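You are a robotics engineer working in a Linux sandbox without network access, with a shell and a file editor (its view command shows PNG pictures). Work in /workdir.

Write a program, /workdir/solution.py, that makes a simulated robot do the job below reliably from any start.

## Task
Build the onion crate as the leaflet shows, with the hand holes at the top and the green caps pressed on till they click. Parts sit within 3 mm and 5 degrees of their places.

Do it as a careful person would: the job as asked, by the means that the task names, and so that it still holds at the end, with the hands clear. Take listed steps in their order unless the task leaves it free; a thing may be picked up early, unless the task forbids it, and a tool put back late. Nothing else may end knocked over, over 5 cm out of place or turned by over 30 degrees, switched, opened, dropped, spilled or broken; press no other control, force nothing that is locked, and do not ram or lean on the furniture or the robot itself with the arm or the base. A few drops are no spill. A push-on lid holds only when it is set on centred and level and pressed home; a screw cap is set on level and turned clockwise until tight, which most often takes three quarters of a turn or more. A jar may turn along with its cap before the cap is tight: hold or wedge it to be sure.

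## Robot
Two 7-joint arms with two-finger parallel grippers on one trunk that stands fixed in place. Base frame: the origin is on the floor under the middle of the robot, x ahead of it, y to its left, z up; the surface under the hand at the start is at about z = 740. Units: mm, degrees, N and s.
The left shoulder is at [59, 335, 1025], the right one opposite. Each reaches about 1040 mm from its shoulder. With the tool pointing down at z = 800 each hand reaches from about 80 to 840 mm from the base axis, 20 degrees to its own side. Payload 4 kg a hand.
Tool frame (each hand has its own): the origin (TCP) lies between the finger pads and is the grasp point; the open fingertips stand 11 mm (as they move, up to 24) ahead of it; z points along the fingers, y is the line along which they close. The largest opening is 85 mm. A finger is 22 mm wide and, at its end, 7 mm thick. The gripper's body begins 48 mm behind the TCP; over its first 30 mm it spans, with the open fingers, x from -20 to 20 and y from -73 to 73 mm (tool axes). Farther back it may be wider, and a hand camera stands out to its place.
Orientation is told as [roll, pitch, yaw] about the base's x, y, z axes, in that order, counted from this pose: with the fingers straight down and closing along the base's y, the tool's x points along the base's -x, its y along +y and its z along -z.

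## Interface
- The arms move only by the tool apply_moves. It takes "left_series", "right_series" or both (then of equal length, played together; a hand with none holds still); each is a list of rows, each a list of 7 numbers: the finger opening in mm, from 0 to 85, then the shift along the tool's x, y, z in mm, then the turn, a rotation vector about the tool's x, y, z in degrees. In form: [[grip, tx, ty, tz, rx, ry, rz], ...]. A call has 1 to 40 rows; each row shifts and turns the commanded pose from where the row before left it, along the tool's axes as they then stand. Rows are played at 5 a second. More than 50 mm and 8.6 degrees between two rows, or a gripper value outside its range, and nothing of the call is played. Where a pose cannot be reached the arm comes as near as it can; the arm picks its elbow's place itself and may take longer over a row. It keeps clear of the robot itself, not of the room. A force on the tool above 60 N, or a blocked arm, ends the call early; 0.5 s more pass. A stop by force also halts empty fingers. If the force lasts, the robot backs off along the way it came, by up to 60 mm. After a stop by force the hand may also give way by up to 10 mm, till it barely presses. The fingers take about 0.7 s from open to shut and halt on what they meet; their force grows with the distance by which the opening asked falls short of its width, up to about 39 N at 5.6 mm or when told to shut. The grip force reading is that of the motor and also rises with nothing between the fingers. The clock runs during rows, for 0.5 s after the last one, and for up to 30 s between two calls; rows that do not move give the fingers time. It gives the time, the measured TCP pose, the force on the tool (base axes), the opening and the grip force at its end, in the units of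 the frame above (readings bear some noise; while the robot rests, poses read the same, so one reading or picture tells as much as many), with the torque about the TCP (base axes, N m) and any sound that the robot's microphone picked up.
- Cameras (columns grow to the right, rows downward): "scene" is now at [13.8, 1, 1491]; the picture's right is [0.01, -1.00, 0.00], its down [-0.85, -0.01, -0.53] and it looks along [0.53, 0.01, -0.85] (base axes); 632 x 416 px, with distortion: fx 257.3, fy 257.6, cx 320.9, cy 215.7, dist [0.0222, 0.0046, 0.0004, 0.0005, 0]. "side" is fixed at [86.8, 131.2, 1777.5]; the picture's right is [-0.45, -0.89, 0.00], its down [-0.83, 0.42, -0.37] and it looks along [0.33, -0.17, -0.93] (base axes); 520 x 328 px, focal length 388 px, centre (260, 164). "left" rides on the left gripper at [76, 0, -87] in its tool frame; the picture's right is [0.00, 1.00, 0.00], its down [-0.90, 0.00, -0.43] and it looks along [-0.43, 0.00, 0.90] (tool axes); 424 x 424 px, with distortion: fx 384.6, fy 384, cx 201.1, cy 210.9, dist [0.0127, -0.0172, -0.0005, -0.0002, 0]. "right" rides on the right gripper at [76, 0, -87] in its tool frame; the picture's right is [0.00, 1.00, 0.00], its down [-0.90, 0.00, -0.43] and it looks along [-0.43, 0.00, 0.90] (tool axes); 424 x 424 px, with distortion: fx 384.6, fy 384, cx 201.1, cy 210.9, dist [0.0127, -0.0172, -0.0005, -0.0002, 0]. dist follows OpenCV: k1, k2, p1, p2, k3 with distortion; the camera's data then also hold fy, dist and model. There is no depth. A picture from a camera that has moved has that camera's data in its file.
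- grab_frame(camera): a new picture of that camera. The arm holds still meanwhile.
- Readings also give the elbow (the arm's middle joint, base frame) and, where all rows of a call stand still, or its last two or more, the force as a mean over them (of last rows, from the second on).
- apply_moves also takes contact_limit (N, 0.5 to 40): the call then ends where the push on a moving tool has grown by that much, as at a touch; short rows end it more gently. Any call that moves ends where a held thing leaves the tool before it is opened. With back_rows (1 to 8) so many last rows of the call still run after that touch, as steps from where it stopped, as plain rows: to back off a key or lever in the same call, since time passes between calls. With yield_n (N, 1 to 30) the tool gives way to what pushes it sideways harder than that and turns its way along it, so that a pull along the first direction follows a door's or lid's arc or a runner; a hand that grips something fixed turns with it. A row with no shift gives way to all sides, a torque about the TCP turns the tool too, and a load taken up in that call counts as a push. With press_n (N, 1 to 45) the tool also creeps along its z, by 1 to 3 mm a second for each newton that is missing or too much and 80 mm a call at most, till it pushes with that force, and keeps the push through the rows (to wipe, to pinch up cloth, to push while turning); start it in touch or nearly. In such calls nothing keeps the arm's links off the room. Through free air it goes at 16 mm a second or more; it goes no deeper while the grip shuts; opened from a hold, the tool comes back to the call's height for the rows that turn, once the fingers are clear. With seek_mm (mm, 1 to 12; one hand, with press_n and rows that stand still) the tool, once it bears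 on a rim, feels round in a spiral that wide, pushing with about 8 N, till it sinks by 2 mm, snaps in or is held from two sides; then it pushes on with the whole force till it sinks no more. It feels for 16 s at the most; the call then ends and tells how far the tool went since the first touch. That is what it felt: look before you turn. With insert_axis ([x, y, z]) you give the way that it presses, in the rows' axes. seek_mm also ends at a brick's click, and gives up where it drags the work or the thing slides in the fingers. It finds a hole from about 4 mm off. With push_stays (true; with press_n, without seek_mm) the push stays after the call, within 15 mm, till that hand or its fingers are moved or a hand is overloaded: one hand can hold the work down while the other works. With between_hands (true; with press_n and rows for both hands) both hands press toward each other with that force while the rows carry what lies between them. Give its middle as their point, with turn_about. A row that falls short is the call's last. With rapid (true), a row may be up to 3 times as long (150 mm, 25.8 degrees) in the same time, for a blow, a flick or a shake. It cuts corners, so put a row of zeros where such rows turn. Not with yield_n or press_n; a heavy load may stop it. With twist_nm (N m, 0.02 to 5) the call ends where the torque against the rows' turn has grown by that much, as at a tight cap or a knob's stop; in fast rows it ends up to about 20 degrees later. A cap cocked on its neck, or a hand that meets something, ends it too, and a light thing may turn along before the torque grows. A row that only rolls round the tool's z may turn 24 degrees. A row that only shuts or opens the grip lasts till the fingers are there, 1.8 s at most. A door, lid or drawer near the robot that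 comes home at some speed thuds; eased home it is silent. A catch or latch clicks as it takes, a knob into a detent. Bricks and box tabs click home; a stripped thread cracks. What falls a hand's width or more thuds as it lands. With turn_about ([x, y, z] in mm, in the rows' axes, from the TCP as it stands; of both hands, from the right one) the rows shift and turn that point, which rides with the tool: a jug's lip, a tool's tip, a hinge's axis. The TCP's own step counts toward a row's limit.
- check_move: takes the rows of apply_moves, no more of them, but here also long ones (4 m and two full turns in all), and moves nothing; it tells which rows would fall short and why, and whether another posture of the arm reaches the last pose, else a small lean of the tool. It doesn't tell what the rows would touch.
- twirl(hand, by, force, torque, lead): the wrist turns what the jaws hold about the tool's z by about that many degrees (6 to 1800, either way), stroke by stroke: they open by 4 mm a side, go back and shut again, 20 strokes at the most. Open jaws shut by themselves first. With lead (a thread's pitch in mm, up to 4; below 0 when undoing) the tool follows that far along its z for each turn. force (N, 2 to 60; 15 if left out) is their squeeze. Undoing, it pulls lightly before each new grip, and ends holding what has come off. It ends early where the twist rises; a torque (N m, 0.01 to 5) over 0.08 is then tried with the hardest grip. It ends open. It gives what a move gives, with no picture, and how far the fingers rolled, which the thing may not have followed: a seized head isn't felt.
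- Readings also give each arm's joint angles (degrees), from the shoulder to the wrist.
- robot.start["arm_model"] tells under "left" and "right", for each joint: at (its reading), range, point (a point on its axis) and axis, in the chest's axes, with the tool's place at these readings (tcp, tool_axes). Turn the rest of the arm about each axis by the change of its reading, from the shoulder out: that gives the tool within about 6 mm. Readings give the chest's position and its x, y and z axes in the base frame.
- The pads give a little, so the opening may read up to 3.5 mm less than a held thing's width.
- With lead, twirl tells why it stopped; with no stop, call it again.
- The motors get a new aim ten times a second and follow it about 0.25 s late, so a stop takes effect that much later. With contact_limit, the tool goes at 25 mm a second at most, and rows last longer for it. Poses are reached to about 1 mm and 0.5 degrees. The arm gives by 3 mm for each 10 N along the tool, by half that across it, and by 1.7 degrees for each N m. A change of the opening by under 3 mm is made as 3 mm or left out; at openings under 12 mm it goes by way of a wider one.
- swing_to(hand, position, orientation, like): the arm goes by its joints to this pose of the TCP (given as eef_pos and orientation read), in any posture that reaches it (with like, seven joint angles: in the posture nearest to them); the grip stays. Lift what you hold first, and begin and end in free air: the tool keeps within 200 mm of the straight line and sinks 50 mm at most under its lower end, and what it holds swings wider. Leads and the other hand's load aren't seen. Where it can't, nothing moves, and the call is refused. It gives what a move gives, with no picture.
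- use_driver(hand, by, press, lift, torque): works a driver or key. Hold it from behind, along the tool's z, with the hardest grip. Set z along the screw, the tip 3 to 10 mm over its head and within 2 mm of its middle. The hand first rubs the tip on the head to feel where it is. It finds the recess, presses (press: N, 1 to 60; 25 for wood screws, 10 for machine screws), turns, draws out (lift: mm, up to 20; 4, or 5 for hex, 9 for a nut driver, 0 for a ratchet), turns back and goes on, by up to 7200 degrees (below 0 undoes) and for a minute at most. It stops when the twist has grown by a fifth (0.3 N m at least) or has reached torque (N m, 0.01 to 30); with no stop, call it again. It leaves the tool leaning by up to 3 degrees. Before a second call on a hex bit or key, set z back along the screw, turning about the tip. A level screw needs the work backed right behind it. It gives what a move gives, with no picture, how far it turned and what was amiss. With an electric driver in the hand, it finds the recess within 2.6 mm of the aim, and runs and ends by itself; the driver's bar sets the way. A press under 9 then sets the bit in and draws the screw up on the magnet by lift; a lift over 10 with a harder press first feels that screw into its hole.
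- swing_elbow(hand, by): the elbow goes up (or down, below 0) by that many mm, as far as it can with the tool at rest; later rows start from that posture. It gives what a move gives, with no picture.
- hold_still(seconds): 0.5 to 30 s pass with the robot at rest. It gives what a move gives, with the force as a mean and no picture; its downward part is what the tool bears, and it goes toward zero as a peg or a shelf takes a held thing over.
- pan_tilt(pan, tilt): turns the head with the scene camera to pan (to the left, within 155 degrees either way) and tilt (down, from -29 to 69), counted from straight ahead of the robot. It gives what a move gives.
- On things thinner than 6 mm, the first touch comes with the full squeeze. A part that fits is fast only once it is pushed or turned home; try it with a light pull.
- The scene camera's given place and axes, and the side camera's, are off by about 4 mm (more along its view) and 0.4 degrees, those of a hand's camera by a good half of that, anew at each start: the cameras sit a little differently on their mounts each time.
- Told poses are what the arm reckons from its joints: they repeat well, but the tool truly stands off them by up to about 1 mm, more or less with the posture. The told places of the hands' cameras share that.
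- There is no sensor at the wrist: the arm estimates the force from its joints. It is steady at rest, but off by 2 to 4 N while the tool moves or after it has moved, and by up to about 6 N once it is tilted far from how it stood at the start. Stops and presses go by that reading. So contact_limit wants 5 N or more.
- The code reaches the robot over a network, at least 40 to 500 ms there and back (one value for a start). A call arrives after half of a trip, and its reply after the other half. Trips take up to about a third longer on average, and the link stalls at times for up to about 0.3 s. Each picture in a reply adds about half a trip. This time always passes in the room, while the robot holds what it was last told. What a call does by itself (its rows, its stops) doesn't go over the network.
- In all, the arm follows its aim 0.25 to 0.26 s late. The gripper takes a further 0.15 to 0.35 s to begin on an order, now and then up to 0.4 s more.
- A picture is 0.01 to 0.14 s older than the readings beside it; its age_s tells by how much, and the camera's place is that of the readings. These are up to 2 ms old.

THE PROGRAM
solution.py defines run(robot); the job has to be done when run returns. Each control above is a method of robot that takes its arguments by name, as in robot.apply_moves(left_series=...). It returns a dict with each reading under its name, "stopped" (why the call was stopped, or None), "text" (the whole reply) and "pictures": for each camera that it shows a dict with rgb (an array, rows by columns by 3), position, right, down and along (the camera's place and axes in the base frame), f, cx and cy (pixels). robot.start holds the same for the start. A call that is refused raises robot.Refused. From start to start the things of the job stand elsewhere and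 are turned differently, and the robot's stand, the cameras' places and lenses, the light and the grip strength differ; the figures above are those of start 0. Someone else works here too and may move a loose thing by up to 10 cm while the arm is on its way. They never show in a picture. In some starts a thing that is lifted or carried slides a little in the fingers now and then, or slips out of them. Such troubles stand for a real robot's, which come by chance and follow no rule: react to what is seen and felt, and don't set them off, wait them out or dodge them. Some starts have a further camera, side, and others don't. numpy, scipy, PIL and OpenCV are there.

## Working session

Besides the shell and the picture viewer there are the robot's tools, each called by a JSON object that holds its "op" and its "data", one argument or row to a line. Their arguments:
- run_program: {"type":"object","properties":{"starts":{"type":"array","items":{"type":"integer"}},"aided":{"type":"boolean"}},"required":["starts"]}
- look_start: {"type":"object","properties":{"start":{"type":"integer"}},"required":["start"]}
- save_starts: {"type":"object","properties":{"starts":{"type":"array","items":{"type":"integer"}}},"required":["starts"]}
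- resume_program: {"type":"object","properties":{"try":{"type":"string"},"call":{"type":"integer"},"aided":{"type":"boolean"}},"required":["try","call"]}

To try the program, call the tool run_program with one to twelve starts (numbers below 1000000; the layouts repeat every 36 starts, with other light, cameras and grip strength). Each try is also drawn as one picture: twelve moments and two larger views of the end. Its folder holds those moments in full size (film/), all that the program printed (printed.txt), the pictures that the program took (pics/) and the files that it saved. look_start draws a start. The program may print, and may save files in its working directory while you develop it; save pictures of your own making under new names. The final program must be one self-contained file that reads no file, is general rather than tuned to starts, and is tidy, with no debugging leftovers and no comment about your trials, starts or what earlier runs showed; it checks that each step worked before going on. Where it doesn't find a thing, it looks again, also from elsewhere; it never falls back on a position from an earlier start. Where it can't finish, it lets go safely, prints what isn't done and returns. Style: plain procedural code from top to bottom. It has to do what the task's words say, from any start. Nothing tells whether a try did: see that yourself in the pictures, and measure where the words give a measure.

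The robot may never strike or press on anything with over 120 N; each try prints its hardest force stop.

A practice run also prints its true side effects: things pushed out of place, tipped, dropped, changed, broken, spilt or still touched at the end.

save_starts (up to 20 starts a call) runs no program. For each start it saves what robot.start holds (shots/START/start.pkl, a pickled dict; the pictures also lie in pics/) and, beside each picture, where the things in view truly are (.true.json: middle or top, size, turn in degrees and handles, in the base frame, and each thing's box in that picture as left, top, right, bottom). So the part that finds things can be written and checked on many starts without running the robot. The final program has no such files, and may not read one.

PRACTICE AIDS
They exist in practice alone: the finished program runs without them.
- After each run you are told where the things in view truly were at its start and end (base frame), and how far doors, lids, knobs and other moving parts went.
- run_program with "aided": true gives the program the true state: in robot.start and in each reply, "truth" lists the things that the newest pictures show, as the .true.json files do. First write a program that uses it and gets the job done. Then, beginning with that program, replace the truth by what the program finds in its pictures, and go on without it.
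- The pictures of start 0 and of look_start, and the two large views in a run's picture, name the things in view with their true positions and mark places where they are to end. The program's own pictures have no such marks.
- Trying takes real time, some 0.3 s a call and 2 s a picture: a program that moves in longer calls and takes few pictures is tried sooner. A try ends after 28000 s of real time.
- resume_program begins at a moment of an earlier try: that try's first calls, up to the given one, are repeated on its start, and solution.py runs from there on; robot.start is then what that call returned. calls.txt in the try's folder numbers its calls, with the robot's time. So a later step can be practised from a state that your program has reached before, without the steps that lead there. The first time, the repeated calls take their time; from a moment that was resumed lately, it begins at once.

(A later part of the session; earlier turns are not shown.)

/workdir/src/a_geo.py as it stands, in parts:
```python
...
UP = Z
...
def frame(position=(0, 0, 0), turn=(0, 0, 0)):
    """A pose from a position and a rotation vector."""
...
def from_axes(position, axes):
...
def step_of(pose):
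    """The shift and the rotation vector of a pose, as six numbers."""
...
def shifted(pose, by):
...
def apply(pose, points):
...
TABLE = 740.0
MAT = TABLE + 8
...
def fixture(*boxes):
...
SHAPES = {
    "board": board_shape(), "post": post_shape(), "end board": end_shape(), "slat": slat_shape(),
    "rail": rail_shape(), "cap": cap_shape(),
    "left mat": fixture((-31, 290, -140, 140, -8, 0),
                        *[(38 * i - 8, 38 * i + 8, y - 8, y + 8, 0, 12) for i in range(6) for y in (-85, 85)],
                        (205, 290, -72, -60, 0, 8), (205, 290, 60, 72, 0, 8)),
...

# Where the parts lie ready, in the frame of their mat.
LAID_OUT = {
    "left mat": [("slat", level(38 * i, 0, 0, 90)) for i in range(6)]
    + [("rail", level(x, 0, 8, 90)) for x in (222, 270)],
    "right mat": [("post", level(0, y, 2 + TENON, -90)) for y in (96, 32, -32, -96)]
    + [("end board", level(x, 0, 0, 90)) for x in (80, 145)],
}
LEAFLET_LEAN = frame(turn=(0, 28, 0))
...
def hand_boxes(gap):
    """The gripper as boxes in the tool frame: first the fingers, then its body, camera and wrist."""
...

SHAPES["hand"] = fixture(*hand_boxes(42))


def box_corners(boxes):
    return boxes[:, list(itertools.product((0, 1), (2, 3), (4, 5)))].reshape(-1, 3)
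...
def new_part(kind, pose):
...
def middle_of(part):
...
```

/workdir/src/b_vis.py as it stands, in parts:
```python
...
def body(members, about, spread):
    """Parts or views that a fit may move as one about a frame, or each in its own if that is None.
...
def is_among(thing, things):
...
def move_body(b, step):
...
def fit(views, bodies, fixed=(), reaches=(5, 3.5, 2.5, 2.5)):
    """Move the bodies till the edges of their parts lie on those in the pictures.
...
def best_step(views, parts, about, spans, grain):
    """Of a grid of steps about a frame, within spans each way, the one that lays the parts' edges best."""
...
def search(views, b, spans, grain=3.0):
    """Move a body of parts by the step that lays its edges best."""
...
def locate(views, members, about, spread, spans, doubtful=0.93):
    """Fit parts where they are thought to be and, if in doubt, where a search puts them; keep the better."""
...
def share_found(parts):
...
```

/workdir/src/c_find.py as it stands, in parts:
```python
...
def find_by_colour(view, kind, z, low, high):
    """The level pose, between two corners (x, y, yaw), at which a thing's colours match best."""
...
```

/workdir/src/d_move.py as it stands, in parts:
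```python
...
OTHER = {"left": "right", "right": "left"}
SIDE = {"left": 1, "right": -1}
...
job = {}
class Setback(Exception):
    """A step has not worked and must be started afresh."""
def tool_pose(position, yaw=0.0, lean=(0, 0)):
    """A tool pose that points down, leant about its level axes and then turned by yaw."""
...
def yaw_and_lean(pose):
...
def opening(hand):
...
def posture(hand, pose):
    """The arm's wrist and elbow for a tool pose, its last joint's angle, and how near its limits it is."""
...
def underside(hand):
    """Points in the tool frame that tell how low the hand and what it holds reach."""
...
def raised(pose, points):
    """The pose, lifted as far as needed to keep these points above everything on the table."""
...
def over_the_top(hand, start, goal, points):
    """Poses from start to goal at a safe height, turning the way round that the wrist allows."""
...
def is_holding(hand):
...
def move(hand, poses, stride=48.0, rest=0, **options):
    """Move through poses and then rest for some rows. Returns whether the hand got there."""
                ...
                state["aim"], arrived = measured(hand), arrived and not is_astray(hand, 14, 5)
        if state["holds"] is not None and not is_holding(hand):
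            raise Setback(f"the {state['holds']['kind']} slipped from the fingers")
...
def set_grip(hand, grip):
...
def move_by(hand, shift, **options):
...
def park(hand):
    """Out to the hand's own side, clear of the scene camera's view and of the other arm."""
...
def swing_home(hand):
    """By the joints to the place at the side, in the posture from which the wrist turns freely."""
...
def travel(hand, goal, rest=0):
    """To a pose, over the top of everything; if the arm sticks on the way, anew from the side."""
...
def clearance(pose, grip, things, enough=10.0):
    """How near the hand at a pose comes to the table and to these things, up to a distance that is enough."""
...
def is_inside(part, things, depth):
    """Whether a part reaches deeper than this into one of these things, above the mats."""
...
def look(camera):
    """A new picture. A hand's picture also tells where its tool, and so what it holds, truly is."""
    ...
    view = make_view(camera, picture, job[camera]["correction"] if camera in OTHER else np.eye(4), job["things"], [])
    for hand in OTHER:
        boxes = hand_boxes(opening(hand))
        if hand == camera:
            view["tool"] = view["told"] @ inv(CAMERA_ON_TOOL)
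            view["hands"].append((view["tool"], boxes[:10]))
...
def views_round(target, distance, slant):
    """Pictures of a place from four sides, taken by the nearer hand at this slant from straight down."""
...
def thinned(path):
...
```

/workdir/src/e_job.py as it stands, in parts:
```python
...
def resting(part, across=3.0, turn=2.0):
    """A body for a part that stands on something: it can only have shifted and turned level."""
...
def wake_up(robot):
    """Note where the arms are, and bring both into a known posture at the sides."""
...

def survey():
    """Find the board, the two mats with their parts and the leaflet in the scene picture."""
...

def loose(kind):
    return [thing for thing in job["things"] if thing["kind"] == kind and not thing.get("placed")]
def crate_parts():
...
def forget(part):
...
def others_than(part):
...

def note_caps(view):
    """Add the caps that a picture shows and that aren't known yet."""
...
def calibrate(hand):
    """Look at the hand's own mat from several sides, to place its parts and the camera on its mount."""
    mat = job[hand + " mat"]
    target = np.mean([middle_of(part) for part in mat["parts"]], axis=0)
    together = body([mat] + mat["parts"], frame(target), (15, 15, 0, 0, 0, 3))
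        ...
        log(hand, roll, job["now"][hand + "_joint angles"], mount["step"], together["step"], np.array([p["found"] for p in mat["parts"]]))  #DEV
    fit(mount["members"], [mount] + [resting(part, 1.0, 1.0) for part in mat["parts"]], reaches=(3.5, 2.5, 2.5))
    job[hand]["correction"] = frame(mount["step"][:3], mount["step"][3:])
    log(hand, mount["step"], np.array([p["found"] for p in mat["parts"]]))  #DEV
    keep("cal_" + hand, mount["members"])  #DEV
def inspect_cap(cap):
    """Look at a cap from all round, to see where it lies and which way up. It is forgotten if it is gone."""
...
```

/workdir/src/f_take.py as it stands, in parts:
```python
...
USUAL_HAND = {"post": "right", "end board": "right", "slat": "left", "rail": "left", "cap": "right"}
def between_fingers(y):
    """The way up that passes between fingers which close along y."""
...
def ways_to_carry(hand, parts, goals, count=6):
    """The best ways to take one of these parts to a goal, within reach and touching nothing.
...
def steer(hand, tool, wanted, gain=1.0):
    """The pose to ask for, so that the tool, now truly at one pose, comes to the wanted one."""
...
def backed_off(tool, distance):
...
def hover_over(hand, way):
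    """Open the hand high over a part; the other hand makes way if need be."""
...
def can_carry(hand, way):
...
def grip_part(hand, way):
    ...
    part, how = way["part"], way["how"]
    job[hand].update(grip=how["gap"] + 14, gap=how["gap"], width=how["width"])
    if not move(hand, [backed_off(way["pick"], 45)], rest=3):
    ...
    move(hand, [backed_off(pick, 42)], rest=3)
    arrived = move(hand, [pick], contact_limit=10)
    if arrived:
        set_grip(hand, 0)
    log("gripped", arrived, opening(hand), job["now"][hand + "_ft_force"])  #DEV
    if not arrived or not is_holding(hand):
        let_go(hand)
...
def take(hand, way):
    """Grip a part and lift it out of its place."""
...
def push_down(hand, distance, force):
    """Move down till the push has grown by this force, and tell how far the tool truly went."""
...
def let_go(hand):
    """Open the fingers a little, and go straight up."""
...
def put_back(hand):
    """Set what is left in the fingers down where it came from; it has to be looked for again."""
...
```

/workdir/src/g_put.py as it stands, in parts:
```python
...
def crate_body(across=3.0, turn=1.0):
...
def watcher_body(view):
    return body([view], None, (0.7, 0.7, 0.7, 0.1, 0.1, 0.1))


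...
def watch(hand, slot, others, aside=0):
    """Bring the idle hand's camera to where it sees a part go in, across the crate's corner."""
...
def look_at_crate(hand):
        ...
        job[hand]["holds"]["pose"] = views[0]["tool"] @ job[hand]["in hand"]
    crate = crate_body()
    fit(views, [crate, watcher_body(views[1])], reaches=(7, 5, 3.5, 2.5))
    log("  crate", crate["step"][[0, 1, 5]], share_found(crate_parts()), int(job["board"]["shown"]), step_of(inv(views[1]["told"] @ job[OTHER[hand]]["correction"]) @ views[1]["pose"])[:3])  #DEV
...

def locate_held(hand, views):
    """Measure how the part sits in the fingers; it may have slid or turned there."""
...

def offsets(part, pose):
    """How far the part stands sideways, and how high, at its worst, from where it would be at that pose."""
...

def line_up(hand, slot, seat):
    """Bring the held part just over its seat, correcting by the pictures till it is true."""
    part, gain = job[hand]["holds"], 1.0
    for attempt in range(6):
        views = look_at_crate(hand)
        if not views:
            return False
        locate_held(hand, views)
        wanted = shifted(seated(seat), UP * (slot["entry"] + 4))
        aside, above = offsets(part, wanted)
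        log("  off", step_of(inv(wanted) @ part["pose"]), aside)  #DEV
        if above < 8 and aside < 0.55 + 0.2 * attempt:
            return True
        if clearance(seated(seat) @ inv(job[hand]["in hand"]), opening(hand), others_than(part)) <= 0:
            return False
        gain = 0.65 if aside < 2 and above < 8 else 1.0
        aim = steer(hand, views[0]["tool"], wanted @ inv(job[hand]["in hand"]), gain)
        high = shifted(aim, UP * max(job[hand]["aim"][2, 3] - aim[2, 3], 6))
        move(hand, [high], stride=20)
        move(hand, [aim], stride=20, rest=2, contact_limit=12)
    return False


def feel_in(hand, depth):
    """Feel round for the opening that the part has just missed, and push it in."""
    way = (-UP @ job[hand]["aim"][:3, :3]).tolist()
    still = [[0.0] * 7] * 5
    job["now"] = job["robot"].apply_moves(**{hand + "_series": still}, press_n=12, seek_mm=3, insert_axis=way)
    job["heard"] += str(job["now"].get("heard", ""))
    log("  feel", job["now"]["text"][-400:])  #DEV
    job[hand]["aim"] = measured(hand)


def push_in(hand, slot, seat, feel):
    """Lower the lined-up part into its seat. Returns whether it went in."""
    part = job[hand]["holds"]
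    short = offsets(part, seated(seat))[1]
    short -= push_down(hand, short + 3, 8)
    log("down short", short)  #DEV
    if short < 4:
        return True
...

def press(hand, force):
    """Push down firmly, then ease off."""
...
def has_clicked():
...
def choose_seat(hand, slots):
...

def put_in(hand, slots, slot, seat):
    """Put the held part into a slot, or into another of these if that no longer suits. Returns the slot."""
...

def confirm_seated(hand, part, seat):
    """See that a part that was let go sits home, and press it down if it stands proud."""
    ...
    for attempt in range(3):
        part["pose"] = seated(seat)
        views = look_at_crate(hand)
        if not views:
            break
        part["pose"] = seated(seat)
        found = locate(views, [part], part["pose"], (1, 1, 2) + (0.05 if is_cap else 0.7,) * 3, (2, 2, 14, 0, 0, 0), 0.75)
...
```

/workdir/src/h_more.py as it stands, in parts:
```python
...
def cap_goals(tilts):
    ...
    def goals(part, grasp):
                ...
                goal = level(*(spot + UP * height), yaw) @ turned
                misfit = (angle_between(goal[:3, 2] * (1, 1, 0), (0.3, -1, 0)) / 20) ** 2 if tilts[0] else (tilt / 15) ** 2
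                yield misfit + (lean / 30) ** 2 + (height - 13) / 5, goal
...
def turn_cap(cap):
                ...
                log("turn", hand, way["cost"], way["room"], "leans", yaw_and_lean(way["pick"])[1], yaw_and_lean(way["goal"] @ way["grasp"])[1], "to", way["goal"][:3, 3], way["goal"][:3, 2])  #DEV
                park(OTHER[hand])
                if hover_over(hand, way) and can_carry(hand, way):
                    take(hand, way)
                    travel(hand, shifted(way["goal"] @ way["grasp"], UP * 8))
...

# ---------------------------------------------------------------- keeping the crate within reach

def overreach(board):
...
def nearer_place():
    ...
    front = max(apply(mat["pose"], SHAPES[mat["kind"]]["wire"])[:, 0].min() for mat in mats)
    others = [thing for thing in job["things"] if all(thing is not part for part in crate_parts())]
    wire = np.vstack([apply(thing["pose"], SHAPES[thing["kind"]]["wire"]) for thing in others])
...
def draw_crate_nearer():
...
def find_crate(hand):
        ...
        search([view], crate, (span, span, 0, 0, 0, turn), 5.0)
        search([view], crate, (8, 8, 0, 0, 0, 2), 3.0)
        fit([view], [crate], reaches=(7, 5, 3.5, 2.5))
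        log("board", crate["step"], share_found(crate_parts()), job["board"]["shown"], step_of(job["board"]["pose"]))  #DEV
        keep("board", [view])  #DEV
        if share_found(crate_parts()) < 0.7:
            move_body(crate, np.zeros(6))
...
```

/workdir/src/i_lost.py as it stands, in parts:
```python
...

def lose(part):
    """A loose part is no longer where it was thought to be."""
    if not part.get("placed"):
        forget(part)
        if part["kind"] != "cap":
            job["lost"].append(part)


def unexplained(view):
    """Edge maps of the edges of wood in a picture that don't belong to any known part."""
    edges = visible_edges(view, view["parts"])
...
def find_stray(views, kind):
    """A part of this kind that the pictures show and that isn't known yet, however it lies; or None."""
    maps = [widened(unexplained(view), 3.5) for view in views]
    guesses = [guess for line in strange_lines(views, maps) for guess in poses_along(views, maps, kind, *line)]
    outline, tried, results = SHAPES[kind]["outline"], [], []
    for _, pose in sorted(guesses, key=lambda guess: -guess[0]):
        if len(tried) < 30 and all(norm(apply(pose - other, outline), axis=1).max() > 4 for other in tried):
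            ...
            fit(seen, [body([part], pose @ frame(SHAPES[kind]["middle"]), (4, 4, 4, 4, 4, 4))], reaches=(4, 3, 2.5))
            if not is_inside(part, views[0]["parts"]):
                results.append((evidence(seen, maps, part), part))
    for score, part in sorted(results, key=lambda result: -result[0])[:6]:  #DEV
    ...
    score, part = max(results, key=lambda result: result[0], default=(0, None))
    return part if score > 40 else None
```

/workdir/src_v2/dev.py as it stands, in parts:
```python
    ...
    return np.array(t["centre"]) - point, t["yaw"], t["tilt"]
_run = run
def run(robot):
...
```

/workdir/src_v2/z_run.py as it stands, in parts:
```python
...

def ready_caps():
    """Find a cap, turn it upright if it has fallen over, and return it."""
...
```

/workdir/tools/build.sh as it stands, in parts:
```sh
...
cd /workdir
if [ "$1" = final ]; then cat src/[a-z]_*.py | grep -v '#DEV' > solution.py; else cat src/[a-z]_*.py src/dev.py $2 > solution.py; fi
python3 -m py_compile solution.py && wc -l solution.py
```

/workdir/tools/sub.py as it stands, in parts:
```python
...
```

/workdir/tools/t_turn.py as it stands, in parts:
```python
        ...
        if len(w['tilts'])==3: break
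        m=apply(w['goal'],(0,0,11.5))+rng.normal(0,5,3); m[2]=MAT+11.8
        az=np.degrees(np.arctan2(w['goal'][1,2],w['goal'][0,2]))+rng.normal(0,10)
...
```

```bash
cd /workdir; sed -i 's/(0.3, -1, 0)/(0.6, -1, 0)/' src/h_more.py; sed -i 's/m\[2\]=MAT+11.8/m[2]=MAT+28.8/; s/rng.normal(0,5,3)/rng.normal(0,3,3)/' tools/t_turn.py; timeout 560 python3 tools/t_turn.py 0 30
```

```text
30 [ 387.91 -417.22  751.8 ] gap 446 tilt 135 az 6: r 19>8 c0.9 t106 h30; r 55>41 c7.1 t11 h32; 3s
20 [ 606.34 -447.81  759.8 ] gap 331 tilt 180 az 309: r 40>34 c3.5 t106 h30; r 50>46 c6.8 t11 h32; 3s
2 [ 449.07 -427.34  759.8 ] gap 295 tilt 106 az 45: r 45>48 c6.5 t11 h32; 1s
0 [678.88 334.67 751.8 ] gap 183 tilt 106 az 234: r 45>36 c8.4 t23 h31; 1s
24 [ 555.38 -138.86  759.8 ] gap 90 tilt 180 az 260: r 34>39 c3.6 t106 h31; r 50>50 c7.1 t11 h33; 3s
4 [423.12   7.22 751.8 ] gap 18 tilt 106 az 214: r 27>27 c6.0 t106 h30; r 50>47 c7.2 t11 h32; 15s
11 [313.61 216.12 751.8 ] gap 119 tilt 112 az 86: l 45>54 c7.2 t11 h33; 1s
28 [ 630.59 -403.15  751.8 ] gap 319 tilt 135 az 54: r 0>29 c1.6 t106 h31; r 50>45 c6.6 t11 h32; 2s
12 [ 359.41 -377.4   751.8 ] gap 370 tilt 135 az 108: r 19>8 c0.9 t106 h30; r 49>42 c6.3 t11 h32; 4s
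20 [531.64 291.72 759.8 ] gap 166 tilt 112 az 344: l 29>58 c8.8 t23 h32; 1s
15 [659.58 -81.96 751.8 ] gap 43 tilt 135 az 273: NONE 11s
14 [491.72 178.63 751.8 ] gap 109 tilt 112 az 149: r 0>6 c1.5 t106 h30; r 50>48 c7.1 t11 h32; 9s
34 [ 667.17 -438.23  751.8 ] gap 359 tilt 180 az 311: r 40>34 c3.5 t106 h30; r 39>60 c7.3 t11 h33; 2s
13 [ 472.  -264.1  759.8] gap 183 tilt 180 az 289: r 39>34 c3.5 t106 h30; r 40>60 c7.4 t11 h33; 2s
24 [ 567.69 -437.21  751.8 ] gap 388 tilt 84 az 185: r 49>21 c5.6 t11 h30; 2s
27 [ 651.64 -397.13  751.8 ] gap 291 tilt 112 az 24: r 0>5 c0.2 t106 h30; r 50>44 c6.6 t11 h32; 2s
30 [376.67 260.49 759.8 ] gap 55 tilt 106 az 45: l 11>11 c4.6 t106 h31; r 49>35 c7.3 t24 h31; 18s
8 [ 395.37 -119.68  759.8 ] gap 48 tilt 112 az 226: l 45>54 c7.6 t11 h34; 4s
29 [ 663.63 -154.48  751.8 ] gap 86 tilt 84 az 214: r 19>52 c5.5 t11 h32; 2s
19 [ 619.32 -333.62  751.8 ] gap 182 tilt 180 az 328: r 39>34 c3.5 t106 h30; r 39>52 c6.8 t11 h32; 3s
14 [ 426.02 -387.1   759.8 ] gap 290 tilt 106 az 99: r 15>15 c4.7 t106 h30; r 50>42 c6.2 t11 h32; 16s
23 [ 590.28 -202.91  751.8 ] gap 20 tilt 112 az 97: r 24>30 c2.2 t106 h30; r 54>45 c7.6 t11 h32; 15s
26 [353.08 254.08 751.8 ] gap 143 tilt 106 az 292: r 44>37 c7.0 t23 h31; 5s
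9 [663.37 290.57 751.8 ] gap 91 tilt 135 az 269: r 59>51 c10.9 t23 h33; 0s
22 [ 378.86 -337.    751.8 ] gap 214 tilt 180 az 241: l 50>24 c4.1 t106 h30; r 54>42 c6.7 t11 h32; 8s
25 [357.65 -29.18 751.8 ] gap 54 tilt 112 az 188: r 45>43 c7.8 t24 h32; 1s
11 [672.78   7.12 751.8 ] gap 76 tilt 84 az 2: r 16>21 c5.1 t106 h30; r 50>43 c6.3 t11 h32; 4s
13 [358.04  12.15 751.8 ] gap 117 tilt 135 az 217: r 4>23 c1.2 t106 h30; r 50>42 c6.2 t11 h32; 3s
25 [ 315.11 -133.93  759.8 ] gap 105 tilt 135 az 314: r 25>3 c1.1 t106 h30; r 50>43 c6.5 t11 h32; 4s
21 [308.13 245.08 759.8 ] gap 79 tilt 84 az 228: r 39>32 c4.0 t11 h30; 1s
```

```bash
cd /workdir; cat > /tmp/e3.py <<'EOF'
exec(open('tools/sub.py').read())
sub('a_geo.py',[('''SHAPES["hand"] = fixture(*hand_boxes(42))


''','')])
sub('d_move.py',[('''        if state["holds"] is not None and not is_holding(hand):''','''        if state["holds"] is not None and not is_holding(hand):''')])
sub('e_job.py',[
('''    for hand in OTHER:
        swing_home(hand)
    job["now"] = robot.pan_tilt(pan=0, tilt=56)
''','''    for hand in OTHER:
        swing_home(hand)
'''),
(('def survey','def loose'),'''def survey(pan, tilt):
    """Find the board, the two mats with their parts, the leaflet and the caps in a scene picture."""
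    job["now"] = job["robot"].pan_tilt(pan=pan, tilt=tilt)
    job.update(things=[], lost=[])
    view = look("scene")
    for kind, z, low, high in (("board", TABLE + 18, (250, -350, -90), (820, 350, 81)),
                               ("left mat", MAT, (150, 0, -27), (620, 620, 27)),
                               ("right mat", MAT, (230, -620, -27), (700, 0, 27))):
        pose, score = find_by_colour(view, kind, z, low, high)
        log(kind, step_of(pose), score)  #DEV
        if score < 0.6:
            raise Setback(f"the {kind} was not found")
        job[kind] = new_part(kind, pose)
        job[kind]["parts"] = [new_part(name, pose @ place) for name, place in LAID_OUT.get(kind, [])]
        job["things"] += [job[kind]] + job[kind]["parts"]
    x, y = job["board"]["pose"][:2, 3]
    pose, _ = find_by_colour(view, "leaflet", TABLE, (x + 60, y - 250, -27), (x + 350, y + 250, 27))
    job["leaflet"] = new_part("leaflet", pose @ LEAFLET_LEAN)
    job["things"].append(job["leaflet"])
    note_caps(view)


'''),
('''def note_caps(view):''','''def lose(part):
    """A loose part is no longer where it was thought to be."""
    if part["kind"] == "cap":
        part["seen"] = False
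    elif not part.get("placed") and not is_among(part, job["lost"]):
        forget(part)
        job["lost"].append(part)


def note_caps(view):'''),
('''    fit(mount["members"], [mount] + [resting(part, 1.0, 1.0) for part in mat["parts"]], reaches=(3.5, 2.5, 2.5))
    job[hand]["correction"] = frame(mount["step"][:3], mount["step"][3:])
''','''    if len(mount["members"]) < 2 or share_found(mat["parts"]) < 0.6:
        raise Setback(f"the parts on the {hand} mat were not found")
    fit(mount["members"], [mount] + [resting(part, 1.0, 1.0) for part in mat["parts"]], reaches=(3.5, 2.5, 2.5))
    job[hand]["correction"] = frame(mount["step"][:3], mount["step"][3:])
    for part in mat["parts"]:
        part["home"] = part["pose"]
'''),
('''    mat = job[hand + " mat"]
    target''','''    park(OTHER[hand])
    mat = job[hand + " mat"]
    target'''),
])
sub('f_take.py',[
('grip=how["gap"] + 14,','grip=min(how["gap"] + 14, 85),'),
('''    arrived = move(hand, [pick], contact_limit=10)
    if arrived:
''','''    arrived = move(hand, [pick], contact_limit=10)
    if not arrived and norm((job[hand]["aim"] - pick)[:3, 3]) < 4:
        arrived = move(hand, [backed_off(job[hand]["aim"], 1)])
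    if arrived:
'''),
])
sub('g_put.py',[
('''    return body([view], None, (0.7, 0.7, 0.7, 0.1, 0.1, 0.1))
''','''    """The two arms don't quite agree on where things are, so the idle hand's picture may shift a little."""
    return body([view], shifted(job["board"]["pose"], UP * 50), (1.5, 1.5, 0.7, 0.15, 0.15, 0.2))
'''),
(('    crate = crate_body()\n    fit(views','def locate_held'),'''    crate, watcher, results = crate_body(), watcher_body(views[1]), []
    for span in (0, 4, 12):
        move_body(crate, np.zeros(6))
        move_body(watcher, np.zeros(6))
        if span:
            search(views[:1], crate, (span, span, 0, 0, 0, span / 4), 2)
        move_body(watcher, -best_step(views[1:], crate_parts(), watcher["about"], (7, 7, 0, 0, 0, 0), 2))
        fit(views, [crate, watcher], reaches=(3, 2.5, 2.5))
        results.append((share_found(crate_parts()) - span / 300, crate["step"], watcher["step"]))
        if results[-1][0] > 0.82:
            break
    share, crate_step, watcher_step = max(results, key=lambda result: result[0])
    log("  crate", crate_step[[0, 1, 5]], share, len(results), int(job["board"]["shown"]), watcher_step[:3])  #DEV
    if share <= 0.6: keep("nocrate", views)  #DEV
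    move_body(crate, crate_step * (share > 0.6))
    move_body(watcher, watcher_step)
    return views if share > 0.6 else []


'''),
(('def locate_held','def offsets'),'''def locate_in_fingers(hand, views):
    """Find the held part in pictures, the hand's own first; it may have slid or turned in the fingers.
    Returns a body for fitting it further."""
    part, tool = job[hand]["holds"], views[0]["tool"]
    y, up = tool[:3, 1], between_fingers(tool[:3, 1])
    about = from_axes(apply(tool, (0, 0, 5)), [np.cross(y, up), y, up])
    is_cap = part["kind"] == "cap"
    spread = (1.5, 0.6, 1.5, 0.05, 0.05, 0.05) if is_cap else (1.5, 0.6, 1.5, 0.5, 1.5, 0.5)
    part["pose"] = tool @ job[hand]["in hand"]
    locate(views, [part], about, spread, (5, 0, 8, 0, 0, 0) if is_cap else (10, 0, 30, 0, 14, 0))
    return body([part], about, spread)


def locate_over_crate(hand):
    """Measure where the held part is against the crate. Returns the tool's true pose, or None."""
    part, views = job[hand]["holds"], look_at_crate(hand)
    if not views:
        return None
    before = part["pose"]  #DEV
    held = locate_in_fingers(hand, views)
    fit(views, [crate_body(1, 0.3), watcher_body(views[1]), held], reaches=(2.5, 2.5))
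    job[hand]["in hand"] = inv(views[0]["tool"]) @ part["pose"]
    log("  held", step_of(inv(held["about"]) @ part["pose"] @ inv(before) @ held["about"]), "f", part["found"], int(part["shown"]), truth_near(part["kind"], middle_of(part)))  #DEV
    keep("held_" + part["kind"], views)  #DEV
    return views[0]["tool"]


'''),
(('def line_up','def press'),'''def line_up(hand, slot, seat):
    """Bring the held part just over its seat, correcting by the pictures till it is true."""
    part = job[hand]["holds"]
    for attempt in range(6):
        tool = locate_over_crate(hand)
        if tool is None:
            return False
        wanted = shifted(seated(seat), UP * (slot["entry"] + 4))
        aside, above = offsets(part, wanted)
        log("  off", step_of(inv(wanted) @ part["pose"]), aside)  #DEV
        if above < 8 and aside < 0.55 + 0.2 * attempt:
            return True
        if clearance(seated(seat) @ inv(job[hand]["in hand"]), opening(hand), others_than(part)) <= 0:
            return False
        aim = steer(hand, tool, wanted @ inv(job[hand]["in hand"]), 0.65 if aside < 2 and above < 8 else 1.0)
        move(hand, [shifted(aim, UP * max(job[hand]["aim"][2, 3] - aim[2, 3], 6))], stride=20)
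        move(hand, [aim], stride=20, rest=2, contact_limit=12)
    return False


def insert(hand, slot, seat):
    """Line the held part up and lower it into its seat, anew if it catches. Returns whether it went in."""
    part, bias = job[hand]["holds"], np.zeros(3)
    for attempt in range(3):
        if not line_up(hand, slot, shifted(seat, bias)):
            return False
        short = offsets(part, seated(seat))[1]
        short -= push_down(hand, short + 3, 8)
        log("down short", short)  #DEV
        if short < 4:
            return True
        if part["kind"] in ("post", "cap") or short < slot["entry"] - 3:
            push_down(hand, short + 5, 16)
        if locate_over_crate(hand) is None:
            return False
        aside, above = offsets(part, seated(seat))
        log("then", aside, above, step_of(inv(seated(seat)) @ part["pose"]))  #DEV
        if aside < 4 and above < 4:
            return True
        drift = apply(inv(job["board"]["pose"]), part["pose"][:3, 3]) - seat[:3, 3]
        bias = np.clip(bias - 0.7 * drift, -1, 1) * (1, 1, 0)
        move_by(hand, UP * max(slot["entry"] + 6 - above, 4), stride=10)
    return False


'''),
(('def put_in','def confirm_seated'),'''def put_in(hand, slots, slot=None, seat=None):
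    """Put the held part into a slot, or else into the best of these. Returns the slot."""
    part = job[hand]["holds"]
    job["heard"] = ""
    for aside in (0, -25, 25, -10):
        if seat is None:
            park(hand)
            find_crate(OTHER[hand])
            slot, seat = choose_seat(hand, slots)
            put = seated(seat) @ inv(job[hand]["in hand"])
            watch(OTHER[hand], slot, [put, raised(put, underside(hand))], aside)
        above = raised(seated(seat) @ inv(job[hand]["in hand"]), underside(hand))
        if travel(hand, above, rest=2) and insert(hand, slot, seat):
            for force in (28, 38) if part["kind"] == "cap" else (14,):
                if not has_clicked() or part["kind"] != "cap":
                    press(hand, force)
            let_go(hand)
            confirm_seated(hand, part, seat)
            return slot
        seat = None
    raise Setback(f"the {part['kind']} would not go in")


'''),
('''        part["pose"] = seated(seat)
        views = look_at_crate(hand)
        if not views:
            break
''','''        part["pose"] = seated(seat)
        views = look_at_crate(hand)
        if not views:
            break
'''),
])
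sub('h_more.py',[
('''        if share_found(crate_parts()) < 0.7:''','''        if share_found(crate_parts()) < 0.62:'''),
('reaches=(7, 5, 3.5, 2.5))\n        log("board"','reaches=(4, 3, 2.5, 2.5))\n        log("board"'),
('''search([view], crate, (8, 8, 0, 0, 0, 2), 3.0)''','''search([view], crate, (8, 8, 0, 0, 0, 2), 2.0)'''),
('''    others = [thing for thing in job["things"] if all(thing is not part for part in crate_parts())]''','''    others = [thing for thing in job["things"] if not is_among(thing, crate_parts())]'''),
('''# ---------------------------------------------------------------- keeping the crate within reach
''','''# ---------------------------------------------------------------- passing a part from hand to hand

def ways_to_take_over(hand, given, slots):
    """The ways for a hand to grip a part that the other holds as given, and to put it into a slot."""
    SHAPES["hand"] = fixture(*hand_boxes(given["how"]["gap"]) + (-4, 4) * 3)
    ways = []
    for seat in (seated(seat) for slot in slots for seat in slot["seats"]):
        giver = new_part("hand", seat @ given["grasp"])
        job["things"].append(giver)
        ways += ways_to_carry(hand, [new_part(given["part"]["kind"], seat)], lambda part, grasp: [(0, seat)], 2)
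        forget(giver)
    return sorted(ways, key=lambda way: way["cost"])


def meeting_pose(hand, given, taken):
    """The best pose in the air for passing a part on from this hand to the other; or None."""
    choices = []
    leans = range(-60, 61, 20)
    for x, yaw, lean_x, lean_y in itertools.product((400, 500), range(0, 360, 30), leans, leans):
        tool = tool_pose((x, 0, TABLE + 300), yaw, (lean_x, lean_y))
        other = tool @ inv(given["grasp"]) @ taken["grasp"]
        if max(tool[2, 2], other[2, 2]) < -0.45 and SIDE[hand] * (other - tool)[1, 2] > 0.8:
            strain = max(posture(hand, tool)["strain"], posture(OTHER[hand], other)["strain"],
                         posture(OTHER[hand], other @ frame(-Z * 90))["strain"])
            if strain < 0.7:
                choices.append((2 * strain + max(tool[2, 2], other[2, 2]) - SIDE[hand] * (other - tool)[1, 2], tool))
    return min(choices, key=lambda choice: choice[0])[1] @ inv(given["grasp"]) if choices else None


def hand_over(hand, taken, meeting):
    """Hold a part out in the air, let the other hand grip it, and let go."""
    taker, part, how = OTHER[hand], job[hand]["holds"], taken["how"]
    job[taker].update(grip=how["gap"] + 14, gap=how["gap"], width=how["width"])
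    if not travel(hand, meeting @ inv(job[hand]["in hand"]), rest=3):
        raise Setback(f"the {part['kind']} could not be held out")
    own = look(hand)
    locate_in_fingers(hand, [own])
    job[hand]["in hand"] = inv(own["tool"]) @ part["pose"]
    log("held out", step_of(inv(meeting) @ part["pose"]), part["found"], int(part["shown"]), opening(hand))  #DEV
    waiting = part["pose"] @ taken["grasp"] @ frame(-Z * 90)
    gripped = travel(taker, waiting) and move(taker, [waiting @ frame(Z * 40)], rest=3)
    if gripped:
        view = look(taker)
        before = part["pose"]  #DEV
        found = locate([view], [part], frame(middle_of(part)), (2, 2, 2, 0.5, 0.5, 0.5), (6, 6, 6, 0, 0, 0), 0.8)
        log("take over", step_of(inv(before) @ part["pose"]), found, int(part["shown"]))  #DEV
        keep("over", [view, own])  #DEV
        gripped = found > 0.5 and move(taker, [steer(taker, view["tool"], part["pose"] @ taken["grasp"])], contact_limit=10)
    if not (gripped and set_grip(taker, 0) and is_holding(taker)):
        withdraw(taker)
        raise Setback(f"the {part['kind']} could not be passed on")
    job[taker].update({"holds": part, "in hand": inv(taken["grasp"]), "origin": part["home"]})
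    withdraw(hand)


def withdraw(hand):
    """Open the fingers and draw them back along their length, then go to the side."""
    job[hand]["holds"] = None
    set_grip(hand, job[hand]["gap"] + 2)
    move(hand, [job[hand]["aim"] @ frame(-Z * 90)], stride=15)
    park(hand)


# ---------------------------------------------------------------- keeping the crate within reach
'''),
])
sub('i_lost.py',[
(('def lose','def unexplained'),''),
('''            if not is_inside(part, views[0]["parts"]):
''','''            solid = [thing for thing in views[0]["parts"] if thing["kind"] not in ("cap", "leaflet", "left mat", "right mat")]
            if apply(part["pose"], SHAPES[kind]["wire"])[:, 2].min() > TABLE - 3 and not is_inside(part, solid, 2.9):
'''),
('''    """A part of this kind that the pictures show and that isn't known yet, however it lies; or None."""''',
 '''    """The pose of a part of this kind that the pictures show and that isn't known yet; or None."""'''),
('''    return part if score > 40 else None
''','''    if score < 40:
        return None
    if kind in ("slat", "rail") and part["pose"][2, 2] < 0:
        return part["pose"] @ frame(2 * SHAPES[kind]["middle"], (180, 0, 0))
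    return part["pose"]


def take_stock(views):
    """Place the known parts anew in these pictures; loose ones that should show and don't are lost."""
    parts = [thing for kind in ("post", "end board", "slat", "rail") for thing in loose(kind)]
    fit(views, [crate_body()] + [resting(part, 2.0, 1.0) for part in parts])
    log("stock", share_found(crate_parts()), [(part["kind"][0], round(part["found"], 2), int(part["shown"])) for part in parts])  #DEV
    for part in parts:
        if part["shown"] > 150 and part["found"] < 0.5:
            lose(part)


def likely_places():
    """Places round which to search: the crate, the mats, and the table in front of them and behind."""
    middles = [middle_of(job[name]) for name in ("board", "right mat", "left mat")]
    return middles + [middle + X * ahead for ahead in (-170, 150) for middle in middles]


def find_lost():
    """Search for the lost parts, round where each was last seen and then all over the table."""
    places = [middle_of(part) for part in job["lost"]] + likely_places()
    for attempt in range(12):
        if not job["lost"] or not places:
            return
        place = np.r_[places.pop(0)[:2], TABLE + 30]
        views = views_round(place, 400, 28)
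        if len(views) < 2:
            continue
        take_stock(views)
        keep("lost_" + job["lost"][0]["kind"], views)  #DEV
        for part in job["lost"]:
            pose = find_stray(views, part["kind"])
            if pose is not None:
                part["pose"] = pose
                if norm((middle_of(part) - place)[:2]) > 90:
                    places.insert(0, middle_of(part))
                else:
                    part["stray"] = True
                    job["things"].append(part)
                    log("FOUND", part["kind"], middle_of(part), "on board", step_of(inv(job["board"]["pose"]) @ pose), truth_near(part["kind"], middle_of(part)))  #DEV
        job["lost"] = [part for part in job["lost"] if not is_among(part, job["things"])]


def search_for_caps():
    """Look for caps with the scene camera, and then with the hands where that can't see."""
    for hand in OTHER:
        park(hand)
    note_caps(look("scene"))
    for place in likely_places():
        for view in views_round(place, 400, 20) if not loose("cap") else ():
            note_caps(view)


'''),
])
sub('z_run.py',[(('def ready_caps',None),'''def upright_caps():
    """A cap that stands ready, in a list: it is searched for, and turned over, if need be."""
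    for attempt in range(12):
        if not loose("cap"):
            search_for_caps()
        cap = min(loose("cap"), key=lambda cap: (not cap.get("seen"), middle_of(cap)[1]), default=None)
        if cap is None:
            break
        if not cap.get("seen"):
            inspect_cap(cap)
        elif cap["pose"][2, 2] > 0.9:
            return [cap]
        elif not turn_cap(cap):
            break
    return []


def carry_directly(parts, slots):
    """Take one of these parts and put it into a slot, the nearest if that can be done. Returns the slot."""
    usual = USUAL_HAND[slots[0]["kind"]]
    for hand in (usual, OTHER[usual]):
        for slot in sorted(slots, key=lambda slot: norm(seated(slot["seats"][0])[:3, 3] - job[hand]["shoulder"])):
            for way in ways_to_carry(hand, parts, lambda part, grasp: [(0, seated(seat)) for seat in slot["seats"]]):
                log("WAY", hand, slot["kind"], way["cost"], "room", way["room"], "grasp", way["grasp"][:3, 3], yaw_and_lean(way["grasp"])[1], "rolls", int(posture(hand, way["pick"])["roll"]), int(posture(hand, way["goal"] @ way["grasp"])["roll"]))  #DEV
                put = way["goal"] @ way["grasp"]
                path = [put] + thinned(over_the_top(hand, way["pick"], put, way["points"]))
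                if hover_over(hand, way) and watch(OTHER[hand], slot, path) and can_carry(hand, way):
                    seat = inv(job["board"]["pose"]) @ way["goal"]
                    take(hand, way)
                    return put_in(hand, slots, slot, seat)
    return None


def carry_by_both_hands(parts, slots):
    """Pick a fallen part up as it lies and pass it to the other hand, which puts it in. Returns the slot."""
    usual = USUAL_HAND[slots[0]["kind"]]
    for hand in (OTHER[usual], usual):
        for given in ways_to_carry(hand, parts, lambda part, grasp: [(0, part["pose"])], 12):
            for taken in ways_to_take_over(OTHER[hand], given, slots)[:3]:
                meeting = meeting_pose(hand, given, taken)
                if meeting is not None:
                    log("PASS", hand, given["cost"], given["room"], given["grasp"][:3, 3], given["how"]["width"], "taker", taken["cost"], taken["room"], taken["grasp"][:3, 3], yaw_and_lean(taken["grasp"])[1])  #DEV
                    park(OTHER[hand])
                    if hover_over(hand, given) and can_carry(hand, dict(given, goal=meeting)):
                        take(hand, given)
                        hand_over(hand, taken, meeting)
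                        return put_in(OTHER[hand], slots)
    return None


def add_part(slots):
    """Fill one of these slots, with a part that has gone astray if there is one. Returns the slot."""
    kind = slots[0]["kind"]
    if len(crate_parts()) > 1 and overreach(job["board"]["pose"]) > 25:
        draw_crate_nearer()
    parts = upright_caps() if kind == "cap" else loose(kind)
    strays = [part for part in parts if part.get("stray")]
    filled = (carry_directly(strays, slots) or carry_by_both_hands(strays, slots)
              or carry_directly([part for part in parts if not part.get("stray")], slots))
    if filled is None:
        for part in strays:
            lose(part)
        raise Setback(f"no {kind} could be taken")
    return filled


def empty_hands():
    for hand in OTHER:
        if job[hand]["holds"] is not None:
            park(OTHER[hand])
            put_back(hand)
    for hand in OTHER:
        park(hand)


def fill_a_slot(slots, afresh):
    """One attempt at a step. After a setback the hands are emptied and everything is found anew."""
    if afresh:
        empty_hands()
        find_crate("left")
        find_lost()
    return add_part(slots)


def get_ready(pan, tilt):
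    survey(pan, tilt)
    calibrate("right")
    calibrate("left")
    find_crate("left")
    return True


def persist(action, attempts):
    """Do something with each set of arguments in turn, till it works. Returns its result, or None."""
    for arguments in attempts:
        try:
            return action(*arguments)
        except (Setback, job["robot"].Refused) as setback:
            print("Setback:", setback)
            log("SETBACK", setback)  #DEV
    return None


def run(robot):
    wake_up(robot)
    steps = leaflet_steps()
    ready = persist(get_ready, [(0, 56), (10, 50), (-10, 62)])
    steps = resume(steps)  #DEV
    while ready and steps:
        checkpoint(steps)  #DEV
        filled = persist(fill_a_slot, [(steps[0], attempt > 0) for attempt in range(8)])
        if filled is None:
            break
        steps[0] = [slot for slot in steps[0] if slot is not filled]
        steps = [slots for slots in steps if slots]
    persist(empty_hands, [()] * 3)
    missing = [f"{len(slots)} x {slots[0]['kind']}" for slots in steps]
    print("Not done: " + ", ".join(missing) if missing else "The crate is built.")
''')])
EOF
python3 /tmp/e3.py; head -12 runs/014_start0/calls.txt | cut -c1-160; grep -n "down short" runs/014_start{0,2,8,9}/log.txt | awk '{print $NF}' | tr '\n' ' '
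```

```text
1 1.1 s apply_moves
2 3.7 s swing_to
3 4.7 s apply_moves
4 7.5 s swing_to
5 8.8 s pan_tilt
6 9.1 s grab_frame
7 13.2 s apply_moves
8 13.5 s grab_frame
9 16.8 s apply_moves
10 17.2 s grab_frame
11 21.2 s apply_moves
12 21.5 s grab_frame
0.61 0.35 -0.04 0.41 0.78 100.85 101.24 0.07 0.04 -0.42 -0.14 -0.09 -0.14 -0.13 0.79 0.22 -1.15 -0.97 5.94 1.52 0.13 0.2 0.98 0.81 0.09 0.77 0.64 -0.3 0.41 -0.1 -0.39 -0.09 1.17 0.48 0.78 0.35 0.43 1.29 0.38 -0.05 0.05 13.0 -0.42 0.44 0.11 -0.15 0.39 0.35 -0.27 0.85 0.46 -0.09 -0.07 -0.7 -1.01 -1.48 0.5 0.56 0.12 -0.01 0.82 0.1 0.51 0.67 0.27 0.49 -0.09 0.23 1.29 1.16 0.85 0.06 0.32 0.94 -1.67 
```

```bash
cd /workdir; awk '{print $4}' runs/014_start0/calls.txt | sort | uniq -c; sed -n 30,50p runs/014_start0/calls.txt; cat > /tmp/e4.py <<'EOF'
exec(open('tools/sub.py').read())
sub('i_lost.py',[('''            solid = [thing for thing in views[0]["parts"] if thing["kind"] not in ("cap", "leaflet", "left mat", "right mat")]
''',''),
('''    outline, tried, results = SHAPES[kind]["outline"], [], []
''','''    solid = [thing for thing in views[0]["parts"] if thing["kind"] in WOODEN]
    outline, tried, results = SHAPES[kind]["outline"], [], []
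'''),
('for kind in ("post", "end board", "slat", "rail") for','for kind in WOODEN for')])
sub('a_geo.py',[('# Where the parts lie ready','WOODEN = ("post", "end board", "slat", "rail")\n\n# Where the parts lie ready')])
EOF
python3 /tmp/e4.py
```

```text
    406 apply_moves
     41 check_move
    213 grab_frame
      8 hold_still
      1 pan_tilt
      4 swing_to
30 71.6 s grab_frame
31 77.8 s apply_moves
32 83.2 s apply_moves
33 83.8 s check_move
34 89.1 s apply_moves
35 89.4 s check_move
36 91.0 s apply_moves
37 91.4 s grab_frame
38 93.2 s apply_moves
39 95.7 s apply_moves
40 97.9 s apply_moves
41 99.3 s apply_moves
42 103.7 s apply_moves
43 104.0 s grab_frame
44 104.5 s grab_frame
45 108.2 s apply_moves
46 115.7 s apply_moves
47 116.0 s grab_frame
48 116.5 s grab_frame
49 120.3 s apply_moves
50 121.7 s apply_moves
```

```bash
cd /workdir; python3 - <<'EOF'
s=open('src/dev.py').read()
i=s.index('_run = run')
s=s[:i]+'''RESUME, DROP = None, {}
def checkpoint(steps):
    state = {k: v for k, v in job.items() if k not in ("robot", "now", "truth")}
    n = job["robot"].calls
    pickle.dump((state, steps), open("s%04d.pkl" % n, "wb"))
    log("CHECKPOINT call", n, steps[0][0]["kind"], len(steps[0]), "cpu", time.process_time())
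def resume(steps):
    return job.pop("steps", steps)
class Proxy:
    def __init__(self, robot):
        self.robot, self.calls, self.start, self.Refused = robot, 0, robot.start, robot.Refused
        self.rng = np.random.default_rng(int(time.time() * 1000) % 1000003)
    def __getattr__(self, name):
        def call(**k):
            self.calls += 1
            return getattr(self.robot, name)(**k)
        return call
    def apply_moves(self, **k):
        self.calls += 1
        hand = "left" if "left_series" in k else "right"
        rows, part = k[hand + "_series"], job[hand]["holds"]
        if part is not None and DROP and rows[0][0] == 0:
            if "drop" not in part:
                part["drop"] = self.rng.integers(*DROP.get("rows", (3, 42))) if self.rng.random() < DROP.get(part["kind"], 0) else 1e9
            if part["drop"] < len(rows) and (part["pose"][2, 3] > 880 or "contact_limit" not in k):
                n, part["drop"] = int(part["drop"]), 1e9
                wide = float(job[hand]["width"] + 8)
                on = (rows + [[0.0] * 7] * 2)[n:n + 2]
                new = rows[:n] + [[wide] + r[1:] for r in on] + [[wide] + [0.0] * 6] * 3 + [[0.0] * 7] * 4
                for first in range(0, len(new), 40):
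                    r = dict(self.robot.apply_moves(**{hand + "_series": new[first:first + 40]}))
                self.calls += first // 40
                log("INJECTED drop of", part["kind"], r[hand + "_eef_pos"], "on board", apply(inv(job["board"]["pose"]), r[hand + "_eef_pos"]), r.get("heard"))
                job[hand]["aim"] = list(itertools.accumulate(np.array(new)[:, 1:], stepped, initial=job[hand]["aim"]))[-1]
                job["now"] = r
                raise Setback("injected slip")
            part["drop"] -= len(rows) * (part["drop"] >= len(rows))
        return self.robot.apply_moves(**k)
_run = run
def run(robot):
    global wake_up, get_ready
    robot = Proxy(robot)
    if RESUME:
        def wake_up(robot):
            state, steps = pickle.load(open("/workdir/runs/%s/s%04d.pkl" % RESUME, "rb"))
            job.update(state, robot=robot, steps=steps)
            robot.calls = RESUME[1]
            robot.start = job["now"] = robot.hold_still(seconds=0.5)
        get_ready = lambda *a: True
    _run(robot)
'''
open('src/dev.py','w').write(s)
EOF
cat > /tmp/x.py <<'EOF'
DROP = {"post": 0.4, "end board": 0.5, "slat": 0.3, "rail": 0.5, "cap": 0.3}
EOF
tools/build.sh dev /tmp/x.py; python3 -m pyflakes solution.py 2>/dev/null | head
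```

```text
2041 solution.py
```

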